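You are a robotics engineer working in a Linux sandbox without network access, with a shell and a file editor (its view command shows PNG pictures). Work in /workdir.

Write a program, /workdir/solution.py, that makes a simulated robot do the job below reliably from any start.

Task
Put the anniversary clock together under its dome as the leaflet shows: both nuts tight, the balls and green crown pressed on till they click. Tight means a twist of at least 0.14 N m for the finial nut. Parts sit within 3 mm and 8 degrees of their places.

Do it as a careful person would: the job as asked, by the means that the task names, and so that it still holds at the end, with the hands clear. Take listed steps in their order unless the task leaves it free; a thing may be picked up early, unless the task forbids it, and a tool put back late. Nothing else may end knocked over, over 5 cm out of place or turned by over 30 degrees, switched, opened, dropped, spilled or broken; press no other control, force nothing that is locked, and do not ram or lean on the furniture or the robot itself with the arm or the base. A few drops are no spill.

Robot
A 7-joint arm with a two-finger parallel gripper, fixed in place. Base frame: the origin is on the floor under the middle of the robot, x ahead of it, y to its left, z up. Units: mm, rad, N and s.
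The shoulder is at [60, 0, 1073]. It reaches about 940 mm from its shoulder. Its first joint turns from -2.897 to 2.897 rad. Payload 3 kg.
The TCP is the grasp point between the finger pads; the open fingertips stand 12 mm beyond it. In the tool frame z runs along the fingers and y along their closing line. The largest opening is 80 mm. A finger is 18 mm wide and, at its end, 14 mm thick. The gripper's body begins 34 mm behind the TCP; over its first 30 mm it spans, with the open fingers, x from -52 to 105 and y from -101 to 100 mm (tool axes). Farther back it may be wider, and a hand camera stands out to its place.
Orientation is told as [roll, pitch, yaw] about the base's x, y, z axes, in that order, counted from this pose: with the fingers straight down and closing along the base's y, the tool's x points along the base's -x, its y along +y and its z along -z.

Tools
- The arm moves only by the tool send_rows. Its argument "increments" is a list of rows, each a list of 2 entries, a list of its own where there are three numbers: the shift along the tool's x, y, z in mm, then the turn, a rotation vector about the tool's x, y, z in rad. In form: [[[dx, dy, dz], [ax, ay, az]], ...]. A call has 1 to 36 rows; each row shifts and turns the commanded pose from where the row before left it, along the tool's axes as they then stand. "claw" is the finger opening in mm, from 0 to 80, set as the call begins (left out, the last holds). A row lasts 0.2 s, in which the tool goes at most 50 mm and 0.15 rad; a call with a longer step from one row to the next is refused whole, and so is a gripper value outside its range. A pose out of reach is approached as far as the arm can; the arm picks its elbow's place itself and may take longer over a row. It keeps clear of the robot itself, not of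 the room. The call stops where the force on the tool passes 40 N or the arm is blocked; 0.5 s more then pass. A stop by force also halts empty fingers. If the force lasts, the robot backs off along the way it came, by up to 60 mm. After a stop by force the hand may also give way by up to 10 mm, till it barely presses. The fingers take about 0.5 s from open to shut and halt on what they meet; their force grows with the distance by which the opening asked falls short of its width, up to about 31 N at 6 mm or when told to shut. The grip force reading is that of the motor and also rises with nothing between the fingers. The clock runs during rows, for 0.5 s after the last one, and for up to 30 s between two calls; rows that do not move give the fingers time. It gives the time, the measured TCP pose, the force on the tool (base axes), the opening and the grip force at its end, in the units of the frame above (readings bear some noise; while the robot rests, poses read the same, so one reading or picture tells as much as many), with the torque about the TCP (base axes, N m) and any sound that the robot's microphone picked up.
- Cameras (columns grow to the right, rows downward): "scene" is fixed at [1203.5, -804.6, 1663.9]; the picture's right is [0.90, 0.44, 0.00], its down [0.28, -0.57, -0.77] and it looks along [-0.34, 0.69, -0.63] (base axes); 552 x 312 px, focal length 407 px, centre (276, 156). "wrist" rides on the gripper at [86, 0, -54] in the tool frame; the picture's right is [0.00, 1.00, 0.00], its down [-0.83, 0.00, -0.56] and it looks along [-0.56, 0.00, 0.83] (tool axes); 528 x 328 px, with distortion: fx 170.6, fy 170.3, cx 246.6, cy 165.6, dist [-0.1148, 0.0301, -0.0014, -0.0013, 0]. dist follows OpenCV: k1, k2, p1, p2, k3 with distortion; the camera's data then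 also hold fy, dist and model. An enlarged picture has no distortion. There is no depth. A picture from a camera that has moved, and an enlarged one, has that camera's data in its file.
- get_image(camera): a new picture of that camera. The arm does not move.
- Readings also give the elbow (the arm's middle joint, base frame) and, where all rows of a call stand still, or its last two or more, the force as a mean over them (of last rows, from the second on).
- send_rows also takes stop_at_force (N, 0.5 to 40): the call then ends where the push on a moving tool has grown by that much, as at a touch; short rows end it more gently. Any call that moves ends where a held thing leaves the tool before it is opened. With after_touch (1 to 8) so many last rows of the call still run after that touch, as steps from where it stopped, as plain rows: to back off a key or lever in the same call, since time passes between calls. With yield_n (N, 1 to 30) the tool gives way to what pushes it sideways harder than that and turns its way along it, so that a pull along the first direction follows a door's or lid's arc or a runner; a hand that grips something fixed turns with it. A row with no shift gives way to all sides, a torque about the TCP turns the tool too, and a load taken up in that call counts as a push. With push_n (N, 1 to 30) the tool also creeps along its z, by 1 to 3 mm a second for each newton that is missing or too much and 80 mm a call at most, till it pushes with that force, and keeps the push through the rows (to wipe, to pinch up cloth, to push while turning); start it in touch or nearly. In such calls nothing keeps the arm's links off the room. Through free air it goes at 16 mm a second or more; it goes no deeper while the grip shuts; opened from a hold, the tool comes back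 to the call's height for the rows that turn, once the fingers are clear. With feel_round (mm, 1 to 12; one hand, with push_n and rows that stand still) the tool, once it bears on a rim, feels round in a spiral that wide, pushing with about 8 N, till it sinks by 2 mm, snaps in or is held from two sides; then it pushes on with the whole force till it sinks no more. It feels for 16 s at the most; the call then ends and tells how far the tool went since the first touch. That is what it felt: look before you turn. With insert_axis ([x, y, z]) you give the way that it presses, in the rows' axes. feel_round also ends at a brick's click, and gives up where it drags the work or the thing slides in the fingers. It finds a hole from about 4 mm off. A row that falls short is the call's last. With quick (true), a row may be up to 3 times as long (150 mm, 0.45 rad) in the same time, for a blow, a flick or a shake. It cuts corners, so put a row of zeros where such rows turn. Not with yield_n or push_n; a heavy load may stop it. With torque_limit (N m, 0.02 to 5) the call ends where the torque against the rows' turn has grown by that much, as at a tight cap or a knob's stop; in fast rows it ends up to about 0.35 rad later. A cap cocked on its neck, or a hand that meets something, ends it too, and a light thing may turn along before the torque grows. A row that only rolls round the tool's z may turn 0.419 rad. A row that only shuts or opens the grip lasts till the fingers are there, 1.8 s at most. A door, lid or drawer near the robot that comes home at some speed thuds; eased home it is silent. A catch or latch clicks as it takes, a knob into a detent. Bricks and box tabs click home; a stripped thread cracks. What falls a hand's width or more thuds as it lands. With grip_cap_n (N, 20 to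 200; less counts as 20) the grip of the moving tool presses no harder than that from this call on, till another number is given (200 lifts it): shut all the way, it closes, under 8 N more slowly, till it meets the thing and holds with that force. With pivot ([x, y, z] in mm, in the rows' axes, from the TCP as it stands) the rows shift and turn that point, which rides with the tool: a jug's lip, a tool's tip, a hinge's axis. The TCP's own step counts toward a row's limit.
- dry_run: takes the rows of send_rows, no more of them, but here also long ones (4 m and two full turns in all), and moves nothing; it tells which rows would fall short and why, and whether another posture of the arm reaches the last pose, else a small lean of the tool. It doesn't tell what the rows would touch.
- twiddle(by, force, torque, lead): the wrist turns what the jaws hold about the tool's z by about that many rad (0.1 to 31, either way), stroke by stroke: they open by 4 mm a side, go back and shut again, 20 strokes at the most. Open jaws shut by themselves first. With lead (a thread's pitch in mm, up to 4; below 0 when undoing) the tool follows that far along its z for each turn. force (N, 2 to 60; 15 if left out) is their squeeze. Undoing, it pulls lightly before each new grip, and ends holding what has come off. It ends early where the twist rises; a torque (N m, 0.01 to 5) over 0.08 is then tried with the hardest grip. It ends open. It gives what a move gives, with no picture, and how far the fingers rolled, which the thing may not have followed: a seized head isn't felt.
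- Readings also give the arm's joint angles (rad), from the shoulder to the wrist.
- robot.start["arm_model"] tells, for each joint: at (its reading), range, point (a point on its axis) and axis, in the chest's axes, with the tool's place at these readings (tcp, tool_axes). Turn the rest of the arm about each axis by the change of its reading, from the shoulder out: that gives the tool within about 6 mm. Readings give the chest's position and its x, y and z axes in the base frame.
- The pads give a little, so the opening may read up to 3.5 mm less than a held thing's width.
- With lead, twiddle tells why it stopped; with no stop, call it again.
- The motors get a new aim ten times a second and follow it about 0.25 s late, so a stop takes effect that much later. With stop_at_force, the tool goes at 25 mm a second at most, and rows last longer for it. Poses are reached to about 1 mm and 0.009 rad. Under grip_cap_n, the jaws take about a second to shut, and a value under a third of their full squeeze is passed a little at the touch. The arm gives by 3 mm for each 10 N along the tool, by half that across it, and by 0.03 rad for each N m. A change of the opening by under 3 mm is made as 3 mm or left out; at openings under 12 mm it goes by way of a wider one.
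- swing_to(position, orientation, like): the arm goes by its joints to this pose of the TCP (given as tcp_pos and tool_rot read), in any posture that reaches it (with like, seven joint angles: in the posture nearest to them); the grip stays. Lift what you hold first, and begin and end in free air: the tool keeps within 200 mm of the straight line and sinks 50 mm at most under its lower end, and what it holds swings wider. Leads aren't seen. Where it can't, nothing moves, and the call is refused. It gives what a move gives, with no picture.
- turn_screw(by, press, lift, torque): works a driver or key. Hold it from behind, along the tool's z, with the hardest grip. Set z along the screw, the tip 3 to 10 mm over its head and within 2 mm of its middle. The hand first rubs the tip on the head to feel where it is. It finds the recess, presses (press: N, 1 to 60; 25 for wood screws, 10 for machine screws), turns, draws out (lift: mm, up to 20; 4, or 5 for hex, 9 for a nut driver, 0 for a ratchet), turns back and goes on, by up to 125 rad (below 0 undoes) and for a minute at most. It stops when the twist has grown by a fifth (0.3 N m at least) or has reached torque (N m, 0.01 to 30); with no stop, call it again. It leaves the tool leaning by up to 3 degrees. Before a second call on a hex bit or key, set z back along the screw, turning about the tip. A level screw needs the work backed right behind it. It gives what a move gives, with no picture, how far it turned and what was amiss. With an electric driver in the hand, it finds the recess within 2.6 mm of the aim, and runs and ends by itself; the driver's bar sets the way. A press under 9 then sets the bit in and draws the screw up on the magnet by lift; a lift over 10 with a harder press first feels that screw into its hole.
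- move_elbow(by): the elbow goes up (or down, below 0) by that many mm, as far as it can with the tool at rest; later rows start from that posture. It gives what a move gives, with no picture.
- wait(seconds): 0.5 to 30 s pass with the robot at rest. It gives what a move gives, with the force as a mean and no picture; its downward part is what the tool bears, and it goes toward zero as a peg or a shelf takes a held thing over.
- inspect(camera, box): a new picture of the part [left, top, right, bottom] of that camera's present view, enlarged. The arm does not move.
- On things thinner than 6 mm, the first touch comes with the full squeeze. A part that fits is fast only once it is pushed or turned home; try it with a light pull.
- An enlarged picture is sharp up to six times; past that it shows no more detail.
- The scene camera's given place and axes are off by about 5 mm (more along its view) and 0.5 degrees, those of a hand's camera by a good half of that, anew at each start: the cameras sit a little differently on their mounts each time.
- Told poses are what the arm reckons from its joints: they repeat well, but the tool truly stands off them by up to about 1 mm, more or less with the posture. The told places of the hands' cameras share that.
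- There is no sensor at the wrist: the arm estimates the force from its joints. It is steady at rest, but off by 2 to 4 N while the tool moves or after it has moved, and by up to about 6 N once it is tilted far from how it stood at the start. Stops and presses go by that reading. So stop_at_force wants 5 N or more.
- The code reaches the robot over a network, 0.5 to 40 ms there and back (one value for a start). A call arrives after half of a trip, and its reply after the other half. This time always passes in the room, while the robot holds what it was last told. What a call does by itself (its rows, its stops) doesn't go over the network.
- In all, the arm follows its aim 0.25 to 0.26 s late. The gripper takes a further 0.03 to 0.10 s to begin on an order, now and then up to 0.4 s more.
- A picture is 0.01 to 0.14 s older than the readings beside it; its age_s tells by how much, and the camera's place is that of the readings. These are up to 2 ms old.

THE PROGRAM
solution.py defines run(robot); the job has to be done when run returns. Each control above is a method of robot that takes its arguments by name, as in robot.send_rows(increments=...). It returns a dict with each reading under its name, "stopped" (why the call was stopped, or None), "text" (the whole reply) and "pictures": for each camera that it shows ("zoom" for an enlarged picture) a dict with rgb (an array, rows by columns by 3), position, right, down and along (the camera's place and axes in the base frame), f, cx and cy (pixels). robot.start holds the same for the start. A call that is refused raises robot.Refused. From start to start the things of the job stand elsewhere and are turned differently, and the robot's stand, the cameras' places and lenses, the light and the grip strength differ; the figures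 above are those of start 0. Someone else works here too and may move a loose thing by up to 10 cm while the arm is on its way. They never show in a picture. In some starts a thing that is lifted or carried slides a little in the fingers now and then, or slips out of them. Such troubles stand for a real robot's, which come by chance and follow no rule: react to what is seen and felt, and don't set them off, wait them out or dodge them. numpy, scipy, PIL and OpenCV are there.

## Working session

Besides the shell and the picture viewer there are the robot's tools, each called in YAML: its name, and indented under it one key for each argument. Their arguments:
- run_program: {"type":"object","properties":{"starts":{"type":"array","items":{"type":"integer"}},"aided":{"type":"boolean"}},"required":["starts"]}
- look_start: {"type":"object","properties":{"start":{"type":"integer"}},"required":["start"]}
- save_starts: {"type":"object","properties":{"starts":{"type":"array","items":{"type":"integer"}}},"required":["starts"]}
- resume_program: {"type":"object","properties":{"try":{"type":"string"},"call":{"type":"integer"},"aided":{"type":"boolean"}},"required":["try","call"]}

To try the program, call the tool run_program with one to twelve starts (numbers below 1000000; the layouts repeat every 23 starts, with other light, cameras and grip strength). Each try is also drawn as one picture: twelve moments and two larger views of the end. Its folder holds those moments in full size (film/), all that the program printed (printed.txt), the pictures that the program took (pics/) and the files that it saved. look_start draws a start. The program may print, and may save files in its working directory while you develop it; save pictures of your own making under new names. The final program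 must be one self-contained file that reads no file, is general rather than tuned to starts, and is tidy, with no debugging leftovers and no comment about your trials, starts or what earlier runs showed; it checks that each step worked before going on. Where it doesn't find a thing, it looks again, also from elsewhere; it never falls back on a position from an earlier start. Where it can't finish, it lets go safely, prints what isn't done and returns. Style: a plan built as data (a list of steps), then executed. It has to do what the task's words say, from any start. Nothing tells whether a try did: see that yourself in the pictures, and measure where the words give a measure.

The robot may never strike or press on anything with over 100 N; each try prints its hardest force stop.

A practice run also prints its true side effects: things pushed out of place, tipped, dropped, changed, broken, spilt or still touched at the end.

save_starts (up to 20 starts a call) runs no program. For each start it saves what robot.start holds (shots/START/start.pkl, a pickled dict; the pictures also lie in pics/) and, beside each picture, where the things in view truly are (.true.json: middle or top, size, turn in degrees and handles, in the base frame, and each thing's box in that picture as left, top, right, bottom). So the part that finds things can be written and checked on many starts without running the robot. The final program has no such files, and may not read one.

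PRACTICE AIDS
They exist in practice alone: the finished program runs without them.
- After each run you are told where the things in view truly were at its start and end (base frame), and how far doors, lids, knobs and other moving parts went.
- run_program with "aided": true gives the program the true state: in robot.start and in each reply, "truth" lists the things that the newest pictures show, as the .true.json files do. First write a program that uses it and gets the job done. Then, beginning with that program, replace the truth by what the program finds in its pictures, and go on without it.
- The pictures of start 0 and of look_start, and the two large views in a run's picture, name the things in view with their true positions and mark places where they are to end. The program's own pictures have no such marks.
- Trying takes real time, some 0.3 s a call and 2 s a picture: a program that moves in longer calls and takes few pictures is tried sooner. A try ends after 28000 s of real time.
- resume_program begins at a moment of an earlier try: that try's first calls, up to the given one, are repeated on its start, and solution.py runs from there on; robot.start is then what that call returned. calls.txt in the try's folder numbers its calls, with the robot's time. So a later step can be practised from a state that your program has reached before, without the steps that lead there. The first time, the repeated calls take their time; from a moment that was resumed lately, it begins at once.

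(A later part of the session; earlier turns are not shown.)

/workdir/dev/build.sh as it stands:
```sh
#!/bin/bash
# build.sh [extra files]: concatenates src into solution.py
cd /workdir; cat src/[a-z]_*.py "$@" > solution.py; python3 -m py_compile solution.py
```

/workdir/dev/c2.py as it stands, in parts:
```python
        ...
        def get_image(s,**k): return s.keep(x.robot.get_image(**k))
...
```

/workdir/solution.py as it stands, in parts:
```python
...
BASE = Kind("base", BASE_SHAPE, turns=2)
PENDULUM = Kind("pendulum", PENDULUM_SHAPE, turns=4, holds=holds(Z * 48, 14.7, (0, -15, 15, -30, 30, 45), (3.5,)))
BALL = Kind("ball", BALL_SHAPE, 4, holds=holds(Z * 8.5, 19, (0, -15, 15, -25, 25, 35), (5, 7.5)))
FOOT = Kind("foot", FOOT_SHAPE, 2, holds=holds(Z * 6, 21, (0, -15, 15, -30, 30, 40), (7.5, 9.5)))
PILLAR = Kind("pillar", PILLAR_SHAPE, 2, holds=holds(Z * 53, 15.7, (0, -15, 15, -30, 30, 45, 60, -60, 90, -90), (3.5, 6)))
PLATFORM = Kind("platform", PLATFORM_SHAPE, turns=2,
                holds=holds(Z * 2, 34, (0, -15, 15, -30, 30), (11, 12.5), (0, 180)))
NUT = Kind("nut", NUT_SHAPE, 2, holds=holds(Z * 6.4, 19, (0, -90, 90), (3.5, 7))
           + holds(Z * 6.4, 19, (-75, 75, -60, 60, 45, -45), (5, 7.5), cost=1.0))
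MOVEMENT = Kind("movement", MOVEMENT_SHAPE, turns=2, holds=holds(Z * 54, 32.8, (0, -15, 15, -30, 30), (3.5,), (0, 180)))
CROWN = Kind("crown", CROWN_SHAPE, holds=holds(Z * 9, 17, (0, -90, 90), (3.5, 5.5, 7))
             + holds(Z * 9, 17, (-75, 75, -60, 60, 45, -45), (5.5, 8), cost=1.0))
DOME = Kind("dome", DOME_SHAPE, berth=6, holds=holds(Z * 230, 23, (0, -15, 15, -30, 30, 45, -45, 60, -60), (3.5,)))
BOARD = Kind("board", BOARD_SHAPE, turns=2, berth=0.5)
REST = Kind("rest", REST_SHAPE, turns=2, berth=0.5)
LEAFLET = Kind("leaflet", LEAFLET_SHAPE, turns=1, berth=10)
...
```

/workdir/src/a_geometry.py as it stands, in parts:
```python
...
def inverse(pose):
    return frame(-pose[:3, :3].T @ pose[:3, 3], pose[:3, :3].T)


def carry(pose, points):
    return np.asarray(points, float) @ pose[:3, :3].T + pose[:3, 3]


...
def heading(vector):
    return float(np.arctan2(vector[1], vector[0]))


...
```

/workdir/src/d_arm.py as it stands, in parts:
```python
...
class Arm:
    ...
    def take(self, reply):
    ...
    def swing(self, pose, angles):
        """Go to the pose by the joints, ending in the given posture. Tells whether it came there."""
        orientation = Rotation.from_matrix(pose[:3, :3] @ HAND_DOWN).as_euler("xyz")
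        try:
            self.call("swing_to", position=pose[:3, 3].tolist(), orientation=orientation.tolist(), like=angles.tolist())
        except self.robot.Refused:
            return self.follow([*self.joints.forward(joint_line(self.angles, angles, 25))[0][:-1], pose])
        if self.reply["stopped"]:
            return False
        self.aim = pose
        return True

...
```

```bash
cd /workdir && cat src/j_worker.py src/y_plan.py; cat dev/aid.py dev/off.py; ls; ls dev
```

```text
# ---------------------------------------------------------------------------
# Handling the parts
# ---------------------------------------------------------------------------

TOUCH = 8.0
DEAR = 3.2
NUDGES = [(0, 0, 0), (0, 0, 0), 1.5 * X, -1.5 * X, 1.5 * Y, -1.5 * Y]
NUT_SEAT, NUT_TURNS, NUT_PITCH = 109.6, 6.0, 1.0


@dataclass
class Fitting:
    """How a kind of part goes on. places: in the carrier's frame. travel: the way down its pin or rod.
    catch: how far short of its place it may be let go. slides: how far it may be left to slide down a rod."""
    kind: Kind
    places: list
    travel: float
    catch: float
    finish: object
    carrier: Kind = BASE
    slides: tuple = (0,)


class Worker:
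    def __init__(self, robot):
        self.arm, self.room = Arm(robot), Room()
        self.camera = Camera(robot, self.arm)
        self.planner = Planner(self.arm, self.camera, self.room)
        self.eyes = Eyes(self.arm, self.camera, self.room, self.planner)
        self.clicks_before = 0

    # ----- taking and letting go -----

    def close_on(self, thing, hold, access):
        """Bring the fingers from the hover pose to a hold, and shut them."""
        arm, goal = self.arm, thing.pose @ hold.pose
        arm.follow([backed(goal, 25)], 20)
        goal = arm.trimmed(goal, backed(goal, 25))
        arm.follow([goal], 4, stop_at_force=TOUCH)
        if np.linalg.norm(arm.pose[:3, 3] - goal[:3, 3]) < 3:
            arm.grip(0)
            if arm.opening > max(hold.width - 6, 1.5) and arm.opening < hold.width + 3:
                return
            arm.grip(access.opening)
        arm.follow([backed(arm.aim, HOVER)], 15)
        raise Trouble(f"the fingers did not get hold of the {thing.kind.name}")

    def approach(self, access):
        """Go to the hover pose of an access, with the fingers ready for it."""
        self.arm.grip(access.opening)
        self.planner.travel(backed(access.pose, HOVER), access.angles)

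    def take(self, thing, move):
        arm, room = self.arm, self.room
        self.approach(move.take)
        self.eyes.measure(thing)
        self.close_on(thing, move.hold, move.take)
        room.held, room.grasp = thing, move.hold
        thing.built, thing.views = False, ()
        arm.follow([raised(arm.aim, LIFT)], 12)
        self.check_grip()

    def check_grip(self):
        """Raise where the held thing has left the fingers."""
        thing = self.room.held
        if self.arm.opening < max(self.room.grasp.width - 8, 1.5):
            thing.pose = self.arm.pose @ inverse(self.room.grasp.pose)
            self.room.lose(thing)
            raise Trouble(f"the {thing.kind.name} slipped out of the fingers")

    def lower(self, goal, travel, beyond=1.0):
        """Lower the held part, slowly where it may meet something. Tells how far above the goal it came to rest."""
        arm, above = self.arm, raised(goal, travel + 4)
        arm.follow([above], 8, stop_at_force=TOUCH)
        aim = arm.trimmed(goal, above, inverse(self.room.grasp.pose)[:3, 3])
        for height, stride in ((travel + 4, 2), (travel - 7, 1.5), (12, 5), (-beyond, 1.5)):
            if arm.reply["stopped"]:
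                break
            if -beyond <= height <= travel + 4 and (stride < 5 or travel > 25):
                arm.follow([raised(aim, height)], stride, stop_at_force=TOUCH)
        self.check_grip()
        return arm.pose[2, 3] - goal[2, 3]

    def let_go(self, opening):
        self.arm.grip(opening)
        self.room.held = None
        self.arm.follow([backed(self.arm.aim, HOVER)], 12)

    def put_down(self, move):
        """Stand the held thing on the table."""
        thing = self.room.held
        goal = move.seat.pose @ self.room.grasp.pose
        self.planner.travel(raised(goal, 40), move.put.angles)
        self.check_grip()
        self.lower(goal, 4, 2.0)
        self.let_go(move.put.opening)
        thing.pose, thing.doubt = move.seat.pose, 4.0

    def put_aside(self, thing):
        """Move a loose thing to a free spot from where it is easier to take."""
        rest = min(thing.kind.rests, key=lambda turn: abs(turn[2, 2] - thing.pose[2, 2]))
        move = self.planner.move(thing, self.planner.table_seats(thing, rest), thing.kind.holds + pinches(thing))
        if move is not None:
            self.take(thing, move)
            self.put_down(move)
        return move is not None

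    def empty_hand(self):
        """Put down whatever is in the hand."""
        thing = self.room.held
        if thing is not None:
            self.check_grip()
            thing.pose = self.arm.pose @ inverse(self.room.grasp.pose)
            for rest in thing.kind.rests:
                seats = self.planner.table_seats(thing, rest)
                move = self.planner.move(thing, seats, [self.room.grasp])
                if move is not None:
                    return self.put_down(move)
            raise NoWay(f"there is no place to put the {thing.kind.name} down")

    def regain(self):
        """After a trouble: free the hand, and find what is lost."""
        self.empty_hand()
        while self.room.lost:
            self.arm.grip(80)
            self.eyes.find_again(self.room.lost[0])
            self.room.lost.pop(0)

    # ----- building parts in -----

    def free_seats(self, fitting):
        carrier = self.room.all(fitting.carrier)[0]
        taken = [thing.pose[:3, 3] for thing in self.room.all(fitting.kind) if thing.built]
        poses = [carrier.pose @ place for place in fitting.places]
        return [Seat(raised(pose, slide), fitting.travel - slide, slide / 40, slide) for pose in poses
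                for slide in fitting.slides if all(gap(pose[:3, 3], point) > 12 for point in taken)]

    def best_move(self, part, seats):
        """The best move of a part to a seat. One that is the same at both ends is noted with the better end up."""
        poses = [part.pose]
        if part.kind.either_way_up and part.tilt > 1:
            poses.append(part.pose @ frame(2 * part.kind.shape.middle, Y * np.pi))
        best, best_pose = None, part.pose
        for part.pose in poses:
            move = self.planner.move(part, seats, part.kind.holds)
            if move is not None and (best is None or move.cost < best.cost):
                best, best_pose = move, part.pose
        part.pose = best_pose
        return best

    def measured(self, kind):
        """The base or the pendulum with all that is fixed to it, newly measured."""
        group = self.room.group(kind)
        self.eyes.measure(group, 2)
        return group

    def fetch(self, kind, seats):
        """Take a part of this kind in a hold that suits one of the seats."""
        parts = self.room.loose(kind)
        moves = [self.best_move(part, seats) if len(parts) > 1 else None for part in parts]
        part = parts[np.argmin([move.cost if move else np.inf for move in moves])]
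        self.eyes.measure(part, 2)
        move = self.best_move(part, seats)
        if (move is None or move.cost - move.seat.cost > DEAR) and self.put_aside(part):
            self.eyes.measure(part, 2)
            move = self.best_move(part, seats)
        if move is None:
            raise NoWay(f"there is no way to bring the {kind.name} to its place")
        self.take(part, move)
        self.eyes.check_held()
        return part, self.planner.move(part, seats, [self.room.grasp]) or move

    def bring(self, fitting):
        """Fetch a part and leave it on its pin or rod."""
        arm, room = self.arm, self.room
        carrier = self.measured(fitting.carrier)
        if fitting.kind is BALL:
            carrier = self.offer_pin(fitting, carrier)
        part, move = self.fetch(fitting.kind, self.free_seats(fitting))
        seat, place = move.seat, inverse(carrier.pose) @ move.seat.pose
        self.planner.travel(raised(seat.pose @ room.grasp.pose, seat.travel + 35), move.put.angles)
        self.clicks_before = arm.clicks
        for nudge in NUDGES[:2 if part.kind is BALL else None]:
            self.check_grip()
            self.eyes.check_held()
            self.eyes.measure(carrier)
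            goal = shifted(carrier.pose @ place @ room.grasp.pose, nudge)
            if self.lower(goal, seat.travel) < fitting.catch:
                self.let_go(move.put.opening)
                part.pose, part.built, part.doubt = raised(carrier.pose @ place, -seat.slide), True, 0.0
                return part
            arm.follow([raised(goal, seat.travel + 35)], 8)
        raise Trouble(f"the {part.kind.name} does not go on")

    def assemble(self, fitting):
        waiting = [part for part in self.room.all(fitting.kind) if part.built and not part.fast]
        part = waiting[0] if waiting else self.bring(fitting)
        fitting.finish(self, part)
        part.fast = True

    def see_seated(self, part):
        """Check by eye that a part has gone all the way down."""
        if self.eyes.height_over(part) > 2.5:
            raise Trouble(f"the {part.kind.name} stands too high")

    def press_home(self, part):
        """Push on the top of a part with the shut fingertips till it clicks."""
        arm = self.arm
        self.eyes.height_over(part)
        if arm.clicks > self.clicks_before:
            return
        top = Z * (part.kind.shape.high[2] + 6)
        found = self.planner.reach(part, holds(top, 0, (0, -8, 8, -15, 15), (12,)))
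        if found is None:
            raise NoWay(f"there is no way to press on the {part.kind.name}")
        goal = part.pose @ found[0].pose
        self.approach(found[1])
        arm.follow([goal], 8, stop_at_force=TOUCH)
        idle = arm.force[2]
        for _ in range(22):
            arm.follow([raised(arm.aim, -1.0)], rest=1)
            if arm.clicks > self.clicks_before or arm.force[2] - idle > 31 or arm.reply["stopped"]:
                break
        arm.follow([raised(goal, 4), backed(goal, HOVER)], 10)
        if arm.clicks == self.clicks_before:
            raise Trouble(f"the {part.kind.name} did not click")

    def screw_down(self, nut):
        """Run a nut down its rod from above, and draw it tight."""
        arm, room = self.arm, self.room
        nut.pose = raised(nut.pose, self.eyes.height_over(nut, 4))
        found = self.planner.reach(nut, holds(Z * 6.4, 19, (0,), (7,)))
        if found is None:
            raise NoWay("there is no way to turn the nut")
        hold, access = found
        self.approach(access)
        self.close_on(nut, hold, access)
        rolled, tight = 0.0, False
        while not tight and rolled < 2 * np.pi * (NUT_TURNS + 3):
            reply = arm.call("twiddle", by=25 if rolled < 10 else 31, force=15, torque=0.2, lead=NUT_PITCH)
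            rolled += abs(reply["fingers rolled"])
            tight = "torque" in str(reply["stopped"])
        arm.grip(access.opening)
        arm.follow([raised(arm.aim, HOVER)], 12)
        nut.pose = raised(nut.pose, room.table + NUT_SEAT - nut.pose[2, 3])
        self.measured(BASE)
        self.see_seated(nut)
        if not tight:
            raise Trouble("the nut is not tight")

    # ----- the pendulum's turn -----

    def pendulum_yaw(self):
        base, pendulum = self.room.all(BASE)[0], self.room.all(PENDULUM)[0]
        return heading((inverse(base.pose) @ pendulum.pose)[:3, 0])

    def turn_pendulum(self, pendulum, angle):
        """Turn the pendulum on its pin by its head, with the hand's width passing between the rods."""
        arm, room, planner = self.arm, self.room, self.planner
        head = room.all(PENDULUM)[0]
        choices = holds(Z * 48, 14.7, (0, -12, 12), (6,), np.degrees(np.array([0, np.pi]) - self.pendulum_yaw() - angle / 2))
        ways = [[turned(head.pose @ hold.pose, Z * share * angle, head.pose[:3, 3]) for share in np.linspace(0, 1, 7)]
                for hold in choices]
        others = planner.obstacles(*pendulum.members)
        for hold, way, cost in zip(choices, ways, planner.postures(np.array(ways))[1].max(1)):
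            hold.cost = cost + 10 * max(3 - min(others.clearance(hand_shape(28), pose) for pose in way), 0)
        found = planner.reach(head, [hold for hold in choices if hold.cost < 20])
        if found is None:
            raise NoWay("there is no way to turn the pendulum")
        hold, access = found
        self.approach(access)
        self.eyes.measure(pendulum)
        self.close_on(head, hold, access)
        start = arm.aim
        arm.follow([turned(start, Z * share * angle, head.pose[:3, 3]) for share in np.linspace(0, 1, 16)[1:]], 25, rest=2)
        room.put(pendulum, turned(pendulum.pose, Z * turn_between(start, arm.aim)[2]))
        self.let_go(access.opening)
        return self.measured(PENDULUM)

    def offer_pin(self, fitting, pendulum):
        """Turn the pendulum till a bare pin stands where the hand gets at it between the rods."""
        def offered(angle):
            seats = [turned(seat.pose, Z * angle, pendulum.pose[:3, 3]) for seat in self.free_seats(fitting)]
            return any(self.planner.reach(Thing(BALL, pose), BALL.holds) for pose in seats)

        for _ in range(3):
            if offered(0):
                break
            askew = (self.pendulum_yaw() + np.pi / 4) % (np.pi / 2) - np.pi / 4
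            pendulum = self.turn_pendulum(pendulum, (np.pi / 2 if offered(np.pi / 2) else -np.pi / 2) - askew)
        return pendulum

    def square_pendulum(self):
        """Leave the pendulum's arms along and across the line of the rods."""
        self.measured(BASE)
        pendulum = self.measured(PENDULUM)
        for _ in range(3):
            askew = (self.pendulum_yaw() + np.pi / 4) % (np.pi / 2) - np.pi / 4
            if abs(askew) < np.radians(3):
                return
            pendulum = self.turn_pendulum(pendulum, -askew)
        raise Trouble("the pendulum stands askew")

    # ----- before and after -----

    def survey(self):
        self.eyes.survey()

    def make_room(self, fittings):
        """Move aside the parts that the growing clock would shut in."""
        room, clock = self.room, []
        for index, fitting in enumerate(fittings):
            gone = [thing for earlier in fittings[:index] for thing in room.loose(earlier.kind)]
            for part in room.loose(fitting.kind):
                if clock and distance_from(room.all(BASE)[0], [part.middle])[0] < 130:
                    present, room.things = room.things, room.standing(*gone) + clock
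                    shut_in = self.planner.reach(part, part.kind.holds, LIFT) is None
                    room.things = present
                    if shut_in:
                        self.eyes.measure(part, 2)
                        self.put_aside(part)
            clock += [Thing(fitting.kind, room.all(BASE)[0].pose @ place) for place in fitting.places]

    def stand_clear(self):
        self.arm.grip(80)
        self.eyes.overlook(self.arm.angles[0], 450)

    def give_up(self):
        """Let go of what is in the hand as safely as can be, and draw back."""
        try:
            self.empty_hand()
            self.stand_clear()
        except Trouble as trouble:
            print(f"could not stand clear: {trouble}")


# ---------------------------------------------------------------------------
# The plan, in the leaflet's order
# ---------------------------------------------------------------------------

ATTEMPTS = 6


def on_rods(height):
    return [frame((side * ROD_X, 0, height)) for side in (-1, 1)]


FIT_PENDULUM = Fitting(PENDULUM, [frame(Z * 34.7)], 25.3, 8, Worker.see_seated)
FIT_BALL = Fitting(BALL, [quarter(k) @ frame((PIN_CIRCLE, 0, 4.9)) for k in range(4)], 9.4, 4.5, Worker.press_home, PENDULUM)
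FIT_FOOT = Fitting(FOOT, on_rods(PLINTH_TOP), 90, 15, Worker.see_seated, slides=(0, 25, 47, 60))
FIT_PILLAR = Fitting(PILLAR, on_rods(43), 78, 15, Worker.see_seated, slides=(0, 25, 50))
FIT_PLATFORM = Fitting(PLATFORM, [frame(Z * 105)], 16, 6, Worker.see_seated)
FIT_NUT = Fitting(NUT, on_rods(116), 5, 2.3, Worker.screw_down)
FIT_MOVEMENT = Fitting(MOVEMENT, [frame(Z * 109.6) @ quarter(k) for k in (0, 2)], 9.5, 4, Worker.see_seated)
FIT_CROWN = Fitting(CROWN, [frame(Z * 183.6)], 8.2, 4, Worker.press_home)
FIT_DOME = Fitting(DOME, [frame(Z * 22)], 195, 3, Worker.see_seated)

PLAN = [
    ("find the parts", Worker.survey),
    ("make room round the base", Worker.make_room, [FIT_FOOT, FIT_PILLAR, FIT_PLATFORM, FIT_NUT, FIT_MOVEMENT, FIT_CROWN]),
    ("put the pendulum on the centre pin", Worker.assemble, FIT_PENDULUM),
    *[(f"press ball {number} onto the pendulum", Worker.assemble, FIT_BALL) for number in (1, 2, 3, 4)],
    ("square the pendulum", Worker.square_pendulum),
    *[(f"put foot {number} on its rod", Worker.assemble, FIT_FOOT) for number in (1, 2)],
    *[(f"put pillar {number} on its rod", Worker.assemble, FIT_PILLAR) for number in (1, 2)],
    ("lay the platform on the pillars", Worker.assemble, FIT_PLATFORM),
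    *[(f"screw nut {number} tight", Worker.assemble, FIT_NUT) for number in (1, 2)],
    ("stand the movement on the platform", Worker.assemble, FIT_MOVEMENT),
    ("press the crown onto the movement", Worker.assemble, FIT_CROWN),
    ("set the dome over the clock", Worker.assemble, FIT_DOME),
    ("stand clear", Worker.stand_clear),
]


def carry_out(worker, name, action, *arguments):
    """Do one step, trying again after a trouble. Tells whether it is done."""
    for _ in range(ATTEMPTS):
        try:
            worker.regain()
            action(worker, *arguments)
            print(f"done: {name}")
            return True
        except Trouble as trouble:
            print(f"trouble ({name}): {trouble}")
    return False


def run(robot):
    worker = Worker(robot)
    for index, step in enumerate(PLAN):
        if not carry_out(worker, *step):
            worker.give_up()
            print("not done: " + "; ".join(name for name, *_ in PLAN[index:]))
            return

NAMES={'clock base':BASE,'pendulum':PENDULUM,'pillar foot':FOOT,'clock pillar':PILLAR,'clock platform':PLATFORM,'clock movement':MOVEMENT,'glass dome':DOME,'pendulum ball':BALL,'finial nut':NUT,'clock crown':CROWN,'clock parts board':BOARD,'platform rest':REST,'clock leaflet':LEAFLET}
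def true_things(truth):
    out=[]
    for t in {(t['name'],tuple(t['centre'])):t for t in truth}.values():
        k=NAMES[t['name']];R=Rotation.from_euler('ZY',[t['yaw'],t['tilt']],degrees=True).as_matrix()
        pose=frame(np.array(t['centre'])-R@np.array([0,0,t['size'][2]/2]),R)
        if t['tilt']==0: pose[2,3]=t['foot_top_z'][0]
        if k is LEAFLET: pose=frame(t['centre'],Z*np.radians(t['yaw']))@frame(-k.shape.middle)
        out.append(Thing(k,pose))
    return out
class Traced:
    """dev: logs each call to trace.txt"""
    def __init__(s,robot):
        s.r=robot;s.start=robot.start;s.Refused=robot.Refused;s.f=open('trace.txt','w');s.n=0
        if 'wrist' not in s.start.get('pictures',{}): s.start=dict(s.start,pictures=robot.get_image(camera='wrist')['pictures'])
    def __getattr__(s,name):
        def call(**k):
            s.n+=1
            try: r=getattr(s.r,name)(**k)
            except s.Refused as e:
                s.f.write(f'{s.n} {name} REFUSED {e}\n');s.f.flush();raise
            a={x:(len(y) if x=='increments' else np.round(y,2).tolist() if isinstance(y,(list,float)) else y) for x,y in k.items()}
            skip=('clock','tcp_pos','tool_rot','force:','wrist_torque','grip_','joint','elbow','chest','stops so far','mean force')
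            extra=[l[:230] for l in r['text'].split('\n') if not l.startswith(skip)] if 'tcp_pos' in r else ''
            s.f.write(f"{s.n} {name} {a} -> {r.get('clock','')} {r.get('tcp_pos','')} {r.get('tool_rot','')} F{r.get('force','')} w{r.get('grip_width','')} q{r.get('joint angles','')} {extra}\n");s.f.flush()
            return r
        return call
import json,glob,sys,os,pickle
from PIL import Image
for f in sorted(glob.glob('/workdir/src/[a-y]_*.py')): exec(open(f).read())
from scipy.spatial import cKDTree
np.set_printoptions(precision=2,suppress=True,linewidth=170)
def pic(run,n):
    f=glob.glob(f'/workdir/runs/{run}*/pics/{n:03d}_*.png')[0]
    d=json.load(open(f[:-4]+'.json'));d['rgb']=np.array(Image.open(f).convert('RGB'));return d
def draw(view,items,k=2,crop=None,flip=False):
    im=cv2.resize(view.rgb,None,fx=k,fy=k,interpolation=cv2.INTER_CUBIC);allp=[]
    for sh,pose in items:
        p,_=view.outline(sh,pose);px=(view.project(p)+.5)*k-.5;allp.append(px)
        for u,v in px: cv2.circle(im,(int(u*8),int(v*8)),6,(255,0,255),-1,cv2.LINE_AA,3)
    if crop is not None and len(np.concatenate(allp)):
        a=np.concatenate(allp);lo=np.maximum(a.min(0)-crop,0).astype(int);hi=(a.max(0)+crop).astype(int)
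        im=im[lo[1]:hi[1],lo[0]:hi[0]]
    return im[::-1,::-1] if flip else im
def sheet(ims,out='/workdir/pics/m.png',W=1700):
    x=y=h=0;pos=[]
    for im in ims:
        if x+im.shape[1]>W and x: x=0;y+=h;h=0
        pos.append((x,y));x+=im.shape[1];h=max(h,im.shape[0])
    S=np.zeros((y+h,max(p[0]+i.shape[1] for p,i in zip(pos,ims)),3),np.uint8)
    for (x,y),im in zip(pos,ims): S[y:y+im.shape[0],x:x+im.shape[1]]=im
    Image.fromarray(S).save(out)
def fit_params(build,x0,sig,reaches=(1.5,0.8,0.4,0.25),its=2):
    """build(x)->list of (view,shape,pose,mount)"""
    names=list(x0);x=np.array([x0[n] for n in names],float);xs=x.copy();sg=np.array([sig.get(n,sig.get('*',2.0)) for n in names])
    free=[i for i in range(len(x)) if sg[i]>0]
    B=lambda x:build(dict(zip(names,x)))
    def lines(x,occl):
        out=[]
        for v,sh,pose,m in B(x):
            v.pose=v.told@m
            p,w=v.outline(sh,pose) if occl else sh.lines(pose,v.eye)
            out.append((v,)+v.across(p,w)+(v.scale(carry(pose,sh.middle)),p))
        return out
    for reach in reaches:
      for _ in range(its):
        obs=[]
        for v,px,n,sc,p in lines(x,True):
            o,t=v.edge_offsets(px,n,max(1,reach*sc));obs.append((px+n*o[:,None],t/(1+(o/sc/max(.6*reach,.6/sc))**2)**2,p,n))
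        def res(x):
            r=[]
            for (v,px,n,sc,p),(e,w,p0,n0) in zip(lines(x,False),obs):
                i=cKDTree(np.c_[p,np.abs(n)*.5]).query(np.c_[p0,np.abs(n0)*.5])[1];nn=n[i]*np.sign((n[i]*n0).sum(1))[:,None]
                r.append(((e-px[i])*nn).sum(1)/sc*np.sqrt(w))
            return np.concatenate(r)
        r0=res(x);J=[]
        for i in free:
            h=min(sg[i]*0.02,0.05);y=x.copy();y[i]+=h;d=(res(y)-r0)/h;J.append(d*sg[i])
        J=np.array(J).T/0.3
        H=J.T@J+np.eye(len(free))
        x[free]+=sg[free]*np.linalg.solve(H,-J.T@r0/0.3-(x-xs)[free]/sg[free])
    sd=np.sqrt(np.diag(np.linalg.inv(H)))*sg[free]
    print('rms',np.sqrt((r0**2).sum()/sum(o[1].sum() for o in obs)),' '.join(f'{names[i]}={x[i]:.4g}({s:.1g})' for i,s in zip(free,sd)))
    B(x);lines(x,False)
    return dict(zip(names,x))
def mount(p): return frame([p['mx'],p['my'],p['mz']],[p['ma'],p['mb'],p['mc']])
M0=dict(mx=0,my=0,mz=0,ma=0,mb=0,mc=0);MS=dict(mx=3,my=3,mz=3,ma=.006,mb=.006,mc=.006)
def hough(views,pose,rr,zz,k=4):
    out=np.zeros((len(zz),len(rr)));ring=circle(1,90)
    for v in views:
        F=v.edge_field(0.7)
        for i,z in enumerate(zz):
            P=np.concatenate([ring[None]*rr[:,None,None],np.full((len(rr),90,1),z)],2).reshape(-1,3)
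            Wd=np.tile(np.c_[-ring[:,1],ring[:,0],np.zeros(90)],(len(rr),1))
            px,n=v.across(carry(pose,P),Wd@pose[:3,:3].T)
            s=(sample(F,px)*np.c_[n[:,0]**2-n[:,1]**2,2*n[:,0]*n[:,1]]).sum(1)*v.shows(px)
            out[i]+=np.maximum(s,0).reshape(len(rr),90).mean(1)
    return out
def side(view,pose,rmax,z0,z1,k=12,grid=5):
    """picture resampled on the plane through the lathe axis that faces the eye"""
    ax=pose[:3,2];e=unit(np.cross(ax,view.eye-pose[:3,3]))
    r,z=np.meshgrid(np.arange(-rmax,rmax,1/k),np.arange(z1,z0,-1/k))
    im=sample(view.rgb,view.project(pose[:3,3]+r[...,None]*e+z[...,None]*ax)).copy()
    im=(255*(im/255.)**.7).astype(np.uint8)
    for g in np.arange(-200,300,grid):
        if -rmax<=g<rmax: im[::4,int(round((g+rmax)*k))]=(0,255,255)
        if z0<g<=z1: im[int(round((z1-g)*k)),::4]=(0,255,255);cv2.putText(im,str(g),(0,int((z1-g)*k)),0,.35,(255,255,0))
    return im
def load(run): return pickle.load(open(glob.glob(f'/workdir/runs/{run}/log.pkl')[0],'rb'))
class Fake: pass
def truth_pose(t,shape):
    R=Rotation.from_euler('ZY',[t['yaw'],t['tilt']],degrees=True).as_matrix()
    return frame(np.array(t['centre'])-R@shape.middle,R)
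def fake_camera(D):
    r=Fake();r.start=D['start'];arm=Arm(r);cam=Camera(r,arm)
    cam.mounts+=[inverse(d['T'])@View(d).told for d in D['log'] if 'wide' in d['tag']]
    for d in D['log']:
        if d['tag']=='finger':
            v=View(d)
            for side,f in FINGER_LINES.items():
                pose=cam.tool_in(v)@frame(Y*side*d['g']/2)
                if v.shows(v.project(carry(pose,f.middle))): cam.finger_sightings.append((View(d),f,pose))
    return cam
exec(open('/workdir/dev/aid.py').read())
__pycache__
dev
mont.py
pics
runs
shots
show_truth.py
solution.py
src
start0
tr.py
aid.py
bare46.npy
bare47.npy
bare48.npy
bare49.npy
bare50.npy
bare51.npy
bare52.npy
bare53.npy
bare54.npy
bare55.npy
bare56.npy
bare57.npy
bare58.npy
bare59.npy
bare60.npy
bare61.npy
bare62.npy
bare63.npy
bare64.npy
bare65.npy
bare66.npy
bare67.npy
bare68.npy
build.sh
c1.py
c2.py
d1.py
d2.py
d3.py
d4.py
d5.py
data.py
e1.py
e2.py
e3.py
e4.py
e5.py
found46.pkl
found47.pkl
found48.pkl
found49.pkl
found50.pkl
found51.pkl
found52.pkl
found53.pkl
found54.pkl
found55.pkl
found56.pkl
found57.pkl
found58.pkl
found59.pkl
found60.pkl
found61.pkl
found62.pkl
found63.pkl
found64.pkl
found65.pkl
found66.pkl
found67.pkl
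found68.pkl
m1.py
m10.py
m11.py
m12.py
m13.py
m14.py
m15.py
m16.py
m17.py
m18.py
m2.py
m3.py
m4.py
m5.py
m6.py
m7.py
m8.py
m9.py
off.py
p007.pkl
p008.pkl
p008b.pkl
t1.py
t2.py
t3.py
t4.py
x1.py
x2.py
x3.py
x4.py
xlib.py
```

```bash
cd /workdir; ls runs | tail -5; ls runs/$(ls runs | tail -1); cat tr.py | head -30
```

```text
029_start64
029_start65
029_start66
029_start67
029_start68
calls.txt
film
film.png
log.pkl
pics
printed.txt
solution.py
trace.txt
import json,sys,pickle,numpy as np
def truth(s):
    seen={}
    for c in ('scene','wrist'):
        for t in json.load(open(f'shots/{s}/pics/000_{c}.true.json'))['things']:
            seen[(t['name'],tuple(t['centre']))]=t
    return list(seen.values())
if __name__=='__main__':
  for s in range(25):
    T=truth(s)
    d=pickle.load(open(f'shots/{s}/start.pkl','rb'))
    sc=d['pictures']['scene']
    b=[t for t in T if t['name']=='clock base'][0]
    dm=[t for t in T if t['name']=='glass dome']
    r=lambda t:int(np.hypot(t['centre'][0]-60,t['centre'][1]))
    print(s,len(T),'base',b['centre'][:2],b['yaw'],'r',r(b),'dome',[(t['centre'][:2],r(t)) for t in dm],'rmin/max',min(map(r,T)),max(r(t) for t in T if t['name']!='glass dome'),'cam',sc['position'].round(),sc['f'],'dist',int(np.linalg.norm(sc['position']-b['centre'])))
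    odd=[]
    for t in T:
        n=t['name']
        norm={'finial nut':90,'clock crown':97}.get(n,0)
        if t['tilt']!=norm or abs(t['foot_top_z'][0]-740)>2: odd.append(f"{n} tilt {t['tilt']} z{t['centre'][2]} {t['foot_top_z']}")
    print('      ',odd)
```

```bash
cd /workdir && cat > dev/z_dev.py <<'EOF'


# ======================= dev only =======================
import time, traceback, pickle
NAMES={'clock base':BASE,'pendulum':PENDULUM,'pillar foot':FOOT,'clock pillar':PILLAR,'clock platform':PLATFORM,'clock movement':MOVEMENT,'glass dome':DOME,'pendulum ball':BALL,'finial nut':NUT,'clock crown':CROWN,'clock parts board':BOARD,'platform rest':REST,'clock leaflet':LEAFLET}
DEV={'truth':[], 'f':None, 'n':0, 'pics':0}
def note(*a):
    DEV['f'].write('   # '+' '.join(str(np.round(x,2).tolist()) if isinstance(x,(np.ndarray,float,np.floating)) else str(x) for x in a)+'\n');DEV['f'].flush()
class Traced:
    def __init__(s,robot):
        s.r=robot;s.start=robot.start;s.Refused=robot.Refused;DEV['f']=s.f=open('trace.txt','w');s.n=0
        if 'wrist' not in s.start.get('pictures',{}): s.start=dict(s.start,pictures=robot.get_image(camera='wrist')['pictures'])
    def __getattr__(s,name):
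        def call(**k):
            s.n+=1;DEV['n']=s.n
            try: r=getattr(s.r,name)(**k)
            except s.Refused as e:
                s.f.write(f'{s.n} {name} REFUSED {e}\n');s.f.flush();raise
            if 'truth' in r: DEV['truth']=r['truth']
            DEV['pics']+=len(r.get('pictures',{}))
            a={x:(len(y) if x=='increments' else np.round(y,2).tolist() if isinstance(y,(list,float)) else y) for x,y in k.items() if x not in('position','orientation','like')}
            skip=('clock','tcp_pos','tool_rot','force:','wrist_torque','grip_','joint','elbow','chest','stops so far','mean force','truth')
            extra=[l[:200] for l in r['text'].split('\n') if not l.startswith(skip)] if 'tcp_pos' in r else f"pic{DEV['pics']}"
            s.f.write(f"{s.n} {name} {a} -> {r.get('clock','')} {r.get('tcp_pos','')} {r.get('tool_rot','')} F{r.get('force','')} w{r.get('grip_width','')} {extra}\n");s.f.flush()
            return r
        return call
def versus(thing):
    """error of the thing's middle against the truth"""
    name=[n for n,k in NAMES.items() if k.name==thing.kind.name][0];k=NAMES[name]
    c=[t for t in DEV['truth'] if t['name']==name]
    if not c: return ''
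    m=carry(thing.pose,k.shape.middle);t=min(c,key=lambda t:np.linalg.norm(np.array(t['centre'])-m))
    return f"ERR {np.round(m-t['centre'],1).tolist()} tilt {np.degrees(thing.tilt):.0f}/{t['tilt']} yaw {np.degrees(heading(thing.pose[:3,0])):.0f}/{t['yaw']}"
def wrap(cls,name,after):
    old=getattr(cls,name)
    def new(s,*a,**k):
        t=time.process_time()
        try: r=old(s,*a,**k)
        except Trouble as e:
            note(name,'TROUBLE',e);raise
        after(s,r,time.process_time()-t,*a,**k);return r
    setattr(cls,name,new)
_support=edge_support
def edge_support(*a,**k):
    r=_support(*a,**k);DEV['support']=float(r[0]);return r
wrap(Eyes,'update',lambda s,r,t,th,views,adding:note('update',th.kind.name,len(views),r,DEV.get('support'),th.pose[:3,3],versus(th)))
wrap(Eyes,'check_held',lambda s,r,t:note('held',s.room.held.kind.name,DEV.get('support'),'in tool',inverse(s.room.grasp.pose)[:3,3],inverse(s.room.grasp.pose)[:3,2],versus(s.room.held)))
wrap(Eyes,'height_over',lambda s,r,t,p,*a:note('height',p.kind.name,r,DEV.get('support'),versus(p)))
wrap(Eyes,'survey',lambda s,r,t:[note('survey',t,'table',s.room.table,'mount',s.camera.error[:3,3])]+[note('  ',x.kind.name,x.middle) for x in s.room.things])
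wrap(Planner,'move',lambda s,r,t,th,*a:note('move',th.kind.name,f'{t:.1f}s',r and ('cost',round(r.cost,2),'slide',r.seat.slide,'open',r.take.opening,r.put.opening,'take z',r.take.pose[:3,2].round(2).tolist(),'put z',r.put.pose[:3,2].round(2).tolist(),'in tool',inverse(r.hold.pose)[:3,3].round(1).tolist())))
wrap(Worker,'lower',lambda s,r,t,*a:note('lower ->',r,versus(s.room.held)))
_carry_out=carry_out
def carry_out(worker,name,*a):
    note('=====',name);t=time.time();c=time.process_time();DEV['worker']=worker
    r=_carry_out(worker,name,*a)
    note('end',name,r,f'{time.time()-t:.0f}s real {time.process_time()-c:.0f}s cpu')
    return r
_print=print
def print(*a):
    note('PRINT',*a)
    if not str(a[0]).startswith('done'): _print(f"[{DEV['n']}]",*a)
_run=run
def run(robot):
    t=time.time()
    try: _run(Traced(robot))
    except Exception: _print(traceback.format_exc()[-1500:]);note(traceback.format_exc())
    _print(f"calls {DEV['n']} pics {DEV['pics']} real {time.time()-t:.0f}s cpu {time.process_time():.0f}s")
EOF
dev/build.sh dev/z_dev.py && echo built
```

```text
built
```

run_program:
  starts: [5]
  aided: true

```text
start 5: the program ran to its end; ended at 408 s after 295 calls; force stops 0; side effects: none; picture: runs/030_start5/film.png
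truly, at the start (base frame, mm): clock base middle [580.0, 199.0, 801.0], turned 85.0 degrees; pendulum middle [518.0, 408.0, 769.0], turned -107.0 degrees; pillar foot middle [602.0, 315.0, 746.0], turned 174.0 degrees; clock pillar middle [278.0, 394.0, 771.0], turned -13.0 degrees; pillar foot middle [451.0, 299.0, 746.0], turned 17.0 degrees; clock pillar middle [621.0, 460.0, 771.0], turned 78.0 degrees; clock platform middle [520.0, -83.0, 747.0], turned -53.0 degrees; clock movement middle [361.0, -266.0, 781.0], turned 60.0 degrees; glass dome middle [569.0, -256.0, 860.0], turned 63.0 degrees; pendulum ball middle [415.0, 567.0, 749.0], turned -149.0 degrees; pendulum ball middle [320.0, 533.0, 749.0], turned -101.0 degrees; pendulum ball middle [404.0, 266.0, 749.0], turned -138.0 degrees; pendulum ball middle [376.0, 113.0, 749.0], turned 10.0 degrees; finial nut middle [325.0, -194.0, 749.0], turned 88.0 degrees; finial nut middle [493.0, 18.0, 749.0], turned 169.0 degrees; clock crown middle [667.0, 476.0, 748.0], turned 82.0 degrees
truly, at the end (base frame, mm): clock base middle [580.0, 199.0, 801.0], turned 85.0 degrees; pendulum middle [580.0, 199.0, 804.0], turned -96.0 degrees; pillar foot middle [602.0, 315.0, 746.0], turned 174.0 degrees; clock pillar middle [278.0, 394.0, 771.0], turned -13.0 degrees; pillar foot middle [451.0, 299.0, 746.0], turned 17.0 degrees; clock pillar middle [621.0, 460.0, 771.0], turned 78.0 degrees; clock platform middle [520.0, -83.0, 747.0], turned -53.0 degrees; clock movement middle [361.0, -266.0, 781.0], turned 60.0 degrees; glass dome middle [569.0, -256.0, 860.0], turned 63.0 degrees; pendulum ball middle [415.0, 567.0, 749.0], turned -149.0 degrees; pendulum ball middle [320.0, 533.0, 749.0], turned -101.0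 degrees; pendulum ball middle [624.0, 6.0, 749.0], turned -165.0 degrees; pendulum ball middle [376.0, 113.0, 749.0], turned 10.0 degrees; finial nut middle [325.0, -194.0, 749.0], turned 88.0 degrees; finial nut middle [493.0, 18.0, 749.0], turned 169.0 degrees; clock crown middle [667.0, 476.0, 748.0], turned 82.0 degrees
[107] trouble (press ball 1 onto the pendulum): the ball does not sit in the fingers as it should
[142] trouble (press ball 1 onto the pendulum): the ball is not where it was
[197] trouble (press ball 1 onto the pendulum): the ball does not sit in the fingers as it should
[226] trouble (press ball 1 onto the pendulum): the ball does not sit in the fingers as it should
[244] trouble (press ball 1 onto the pendulum): the ball is not where it was
[285] trouble (press ball 1 onto the pendulum): the ball does not sit in the fingers as it should
[295] not done: press ball 1 onto the pendulum; press ball 2 onto the pendulum; press ball 3 onto the pendulum; press ball 4 onto the pendulum; square the pendulum; put foot 1 on its rod; put foot 2 on its rod; put pillar 1 on its rod; put pillar 2 on its rod; lay the platform on the pillars; screw nut 1 tight; screw nut 2 tight; stand the movement on the platform; press the crown onto the movement; set the dome over the clock; stand clear
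calls 295 pics 127 real 380s cpu 93s
```

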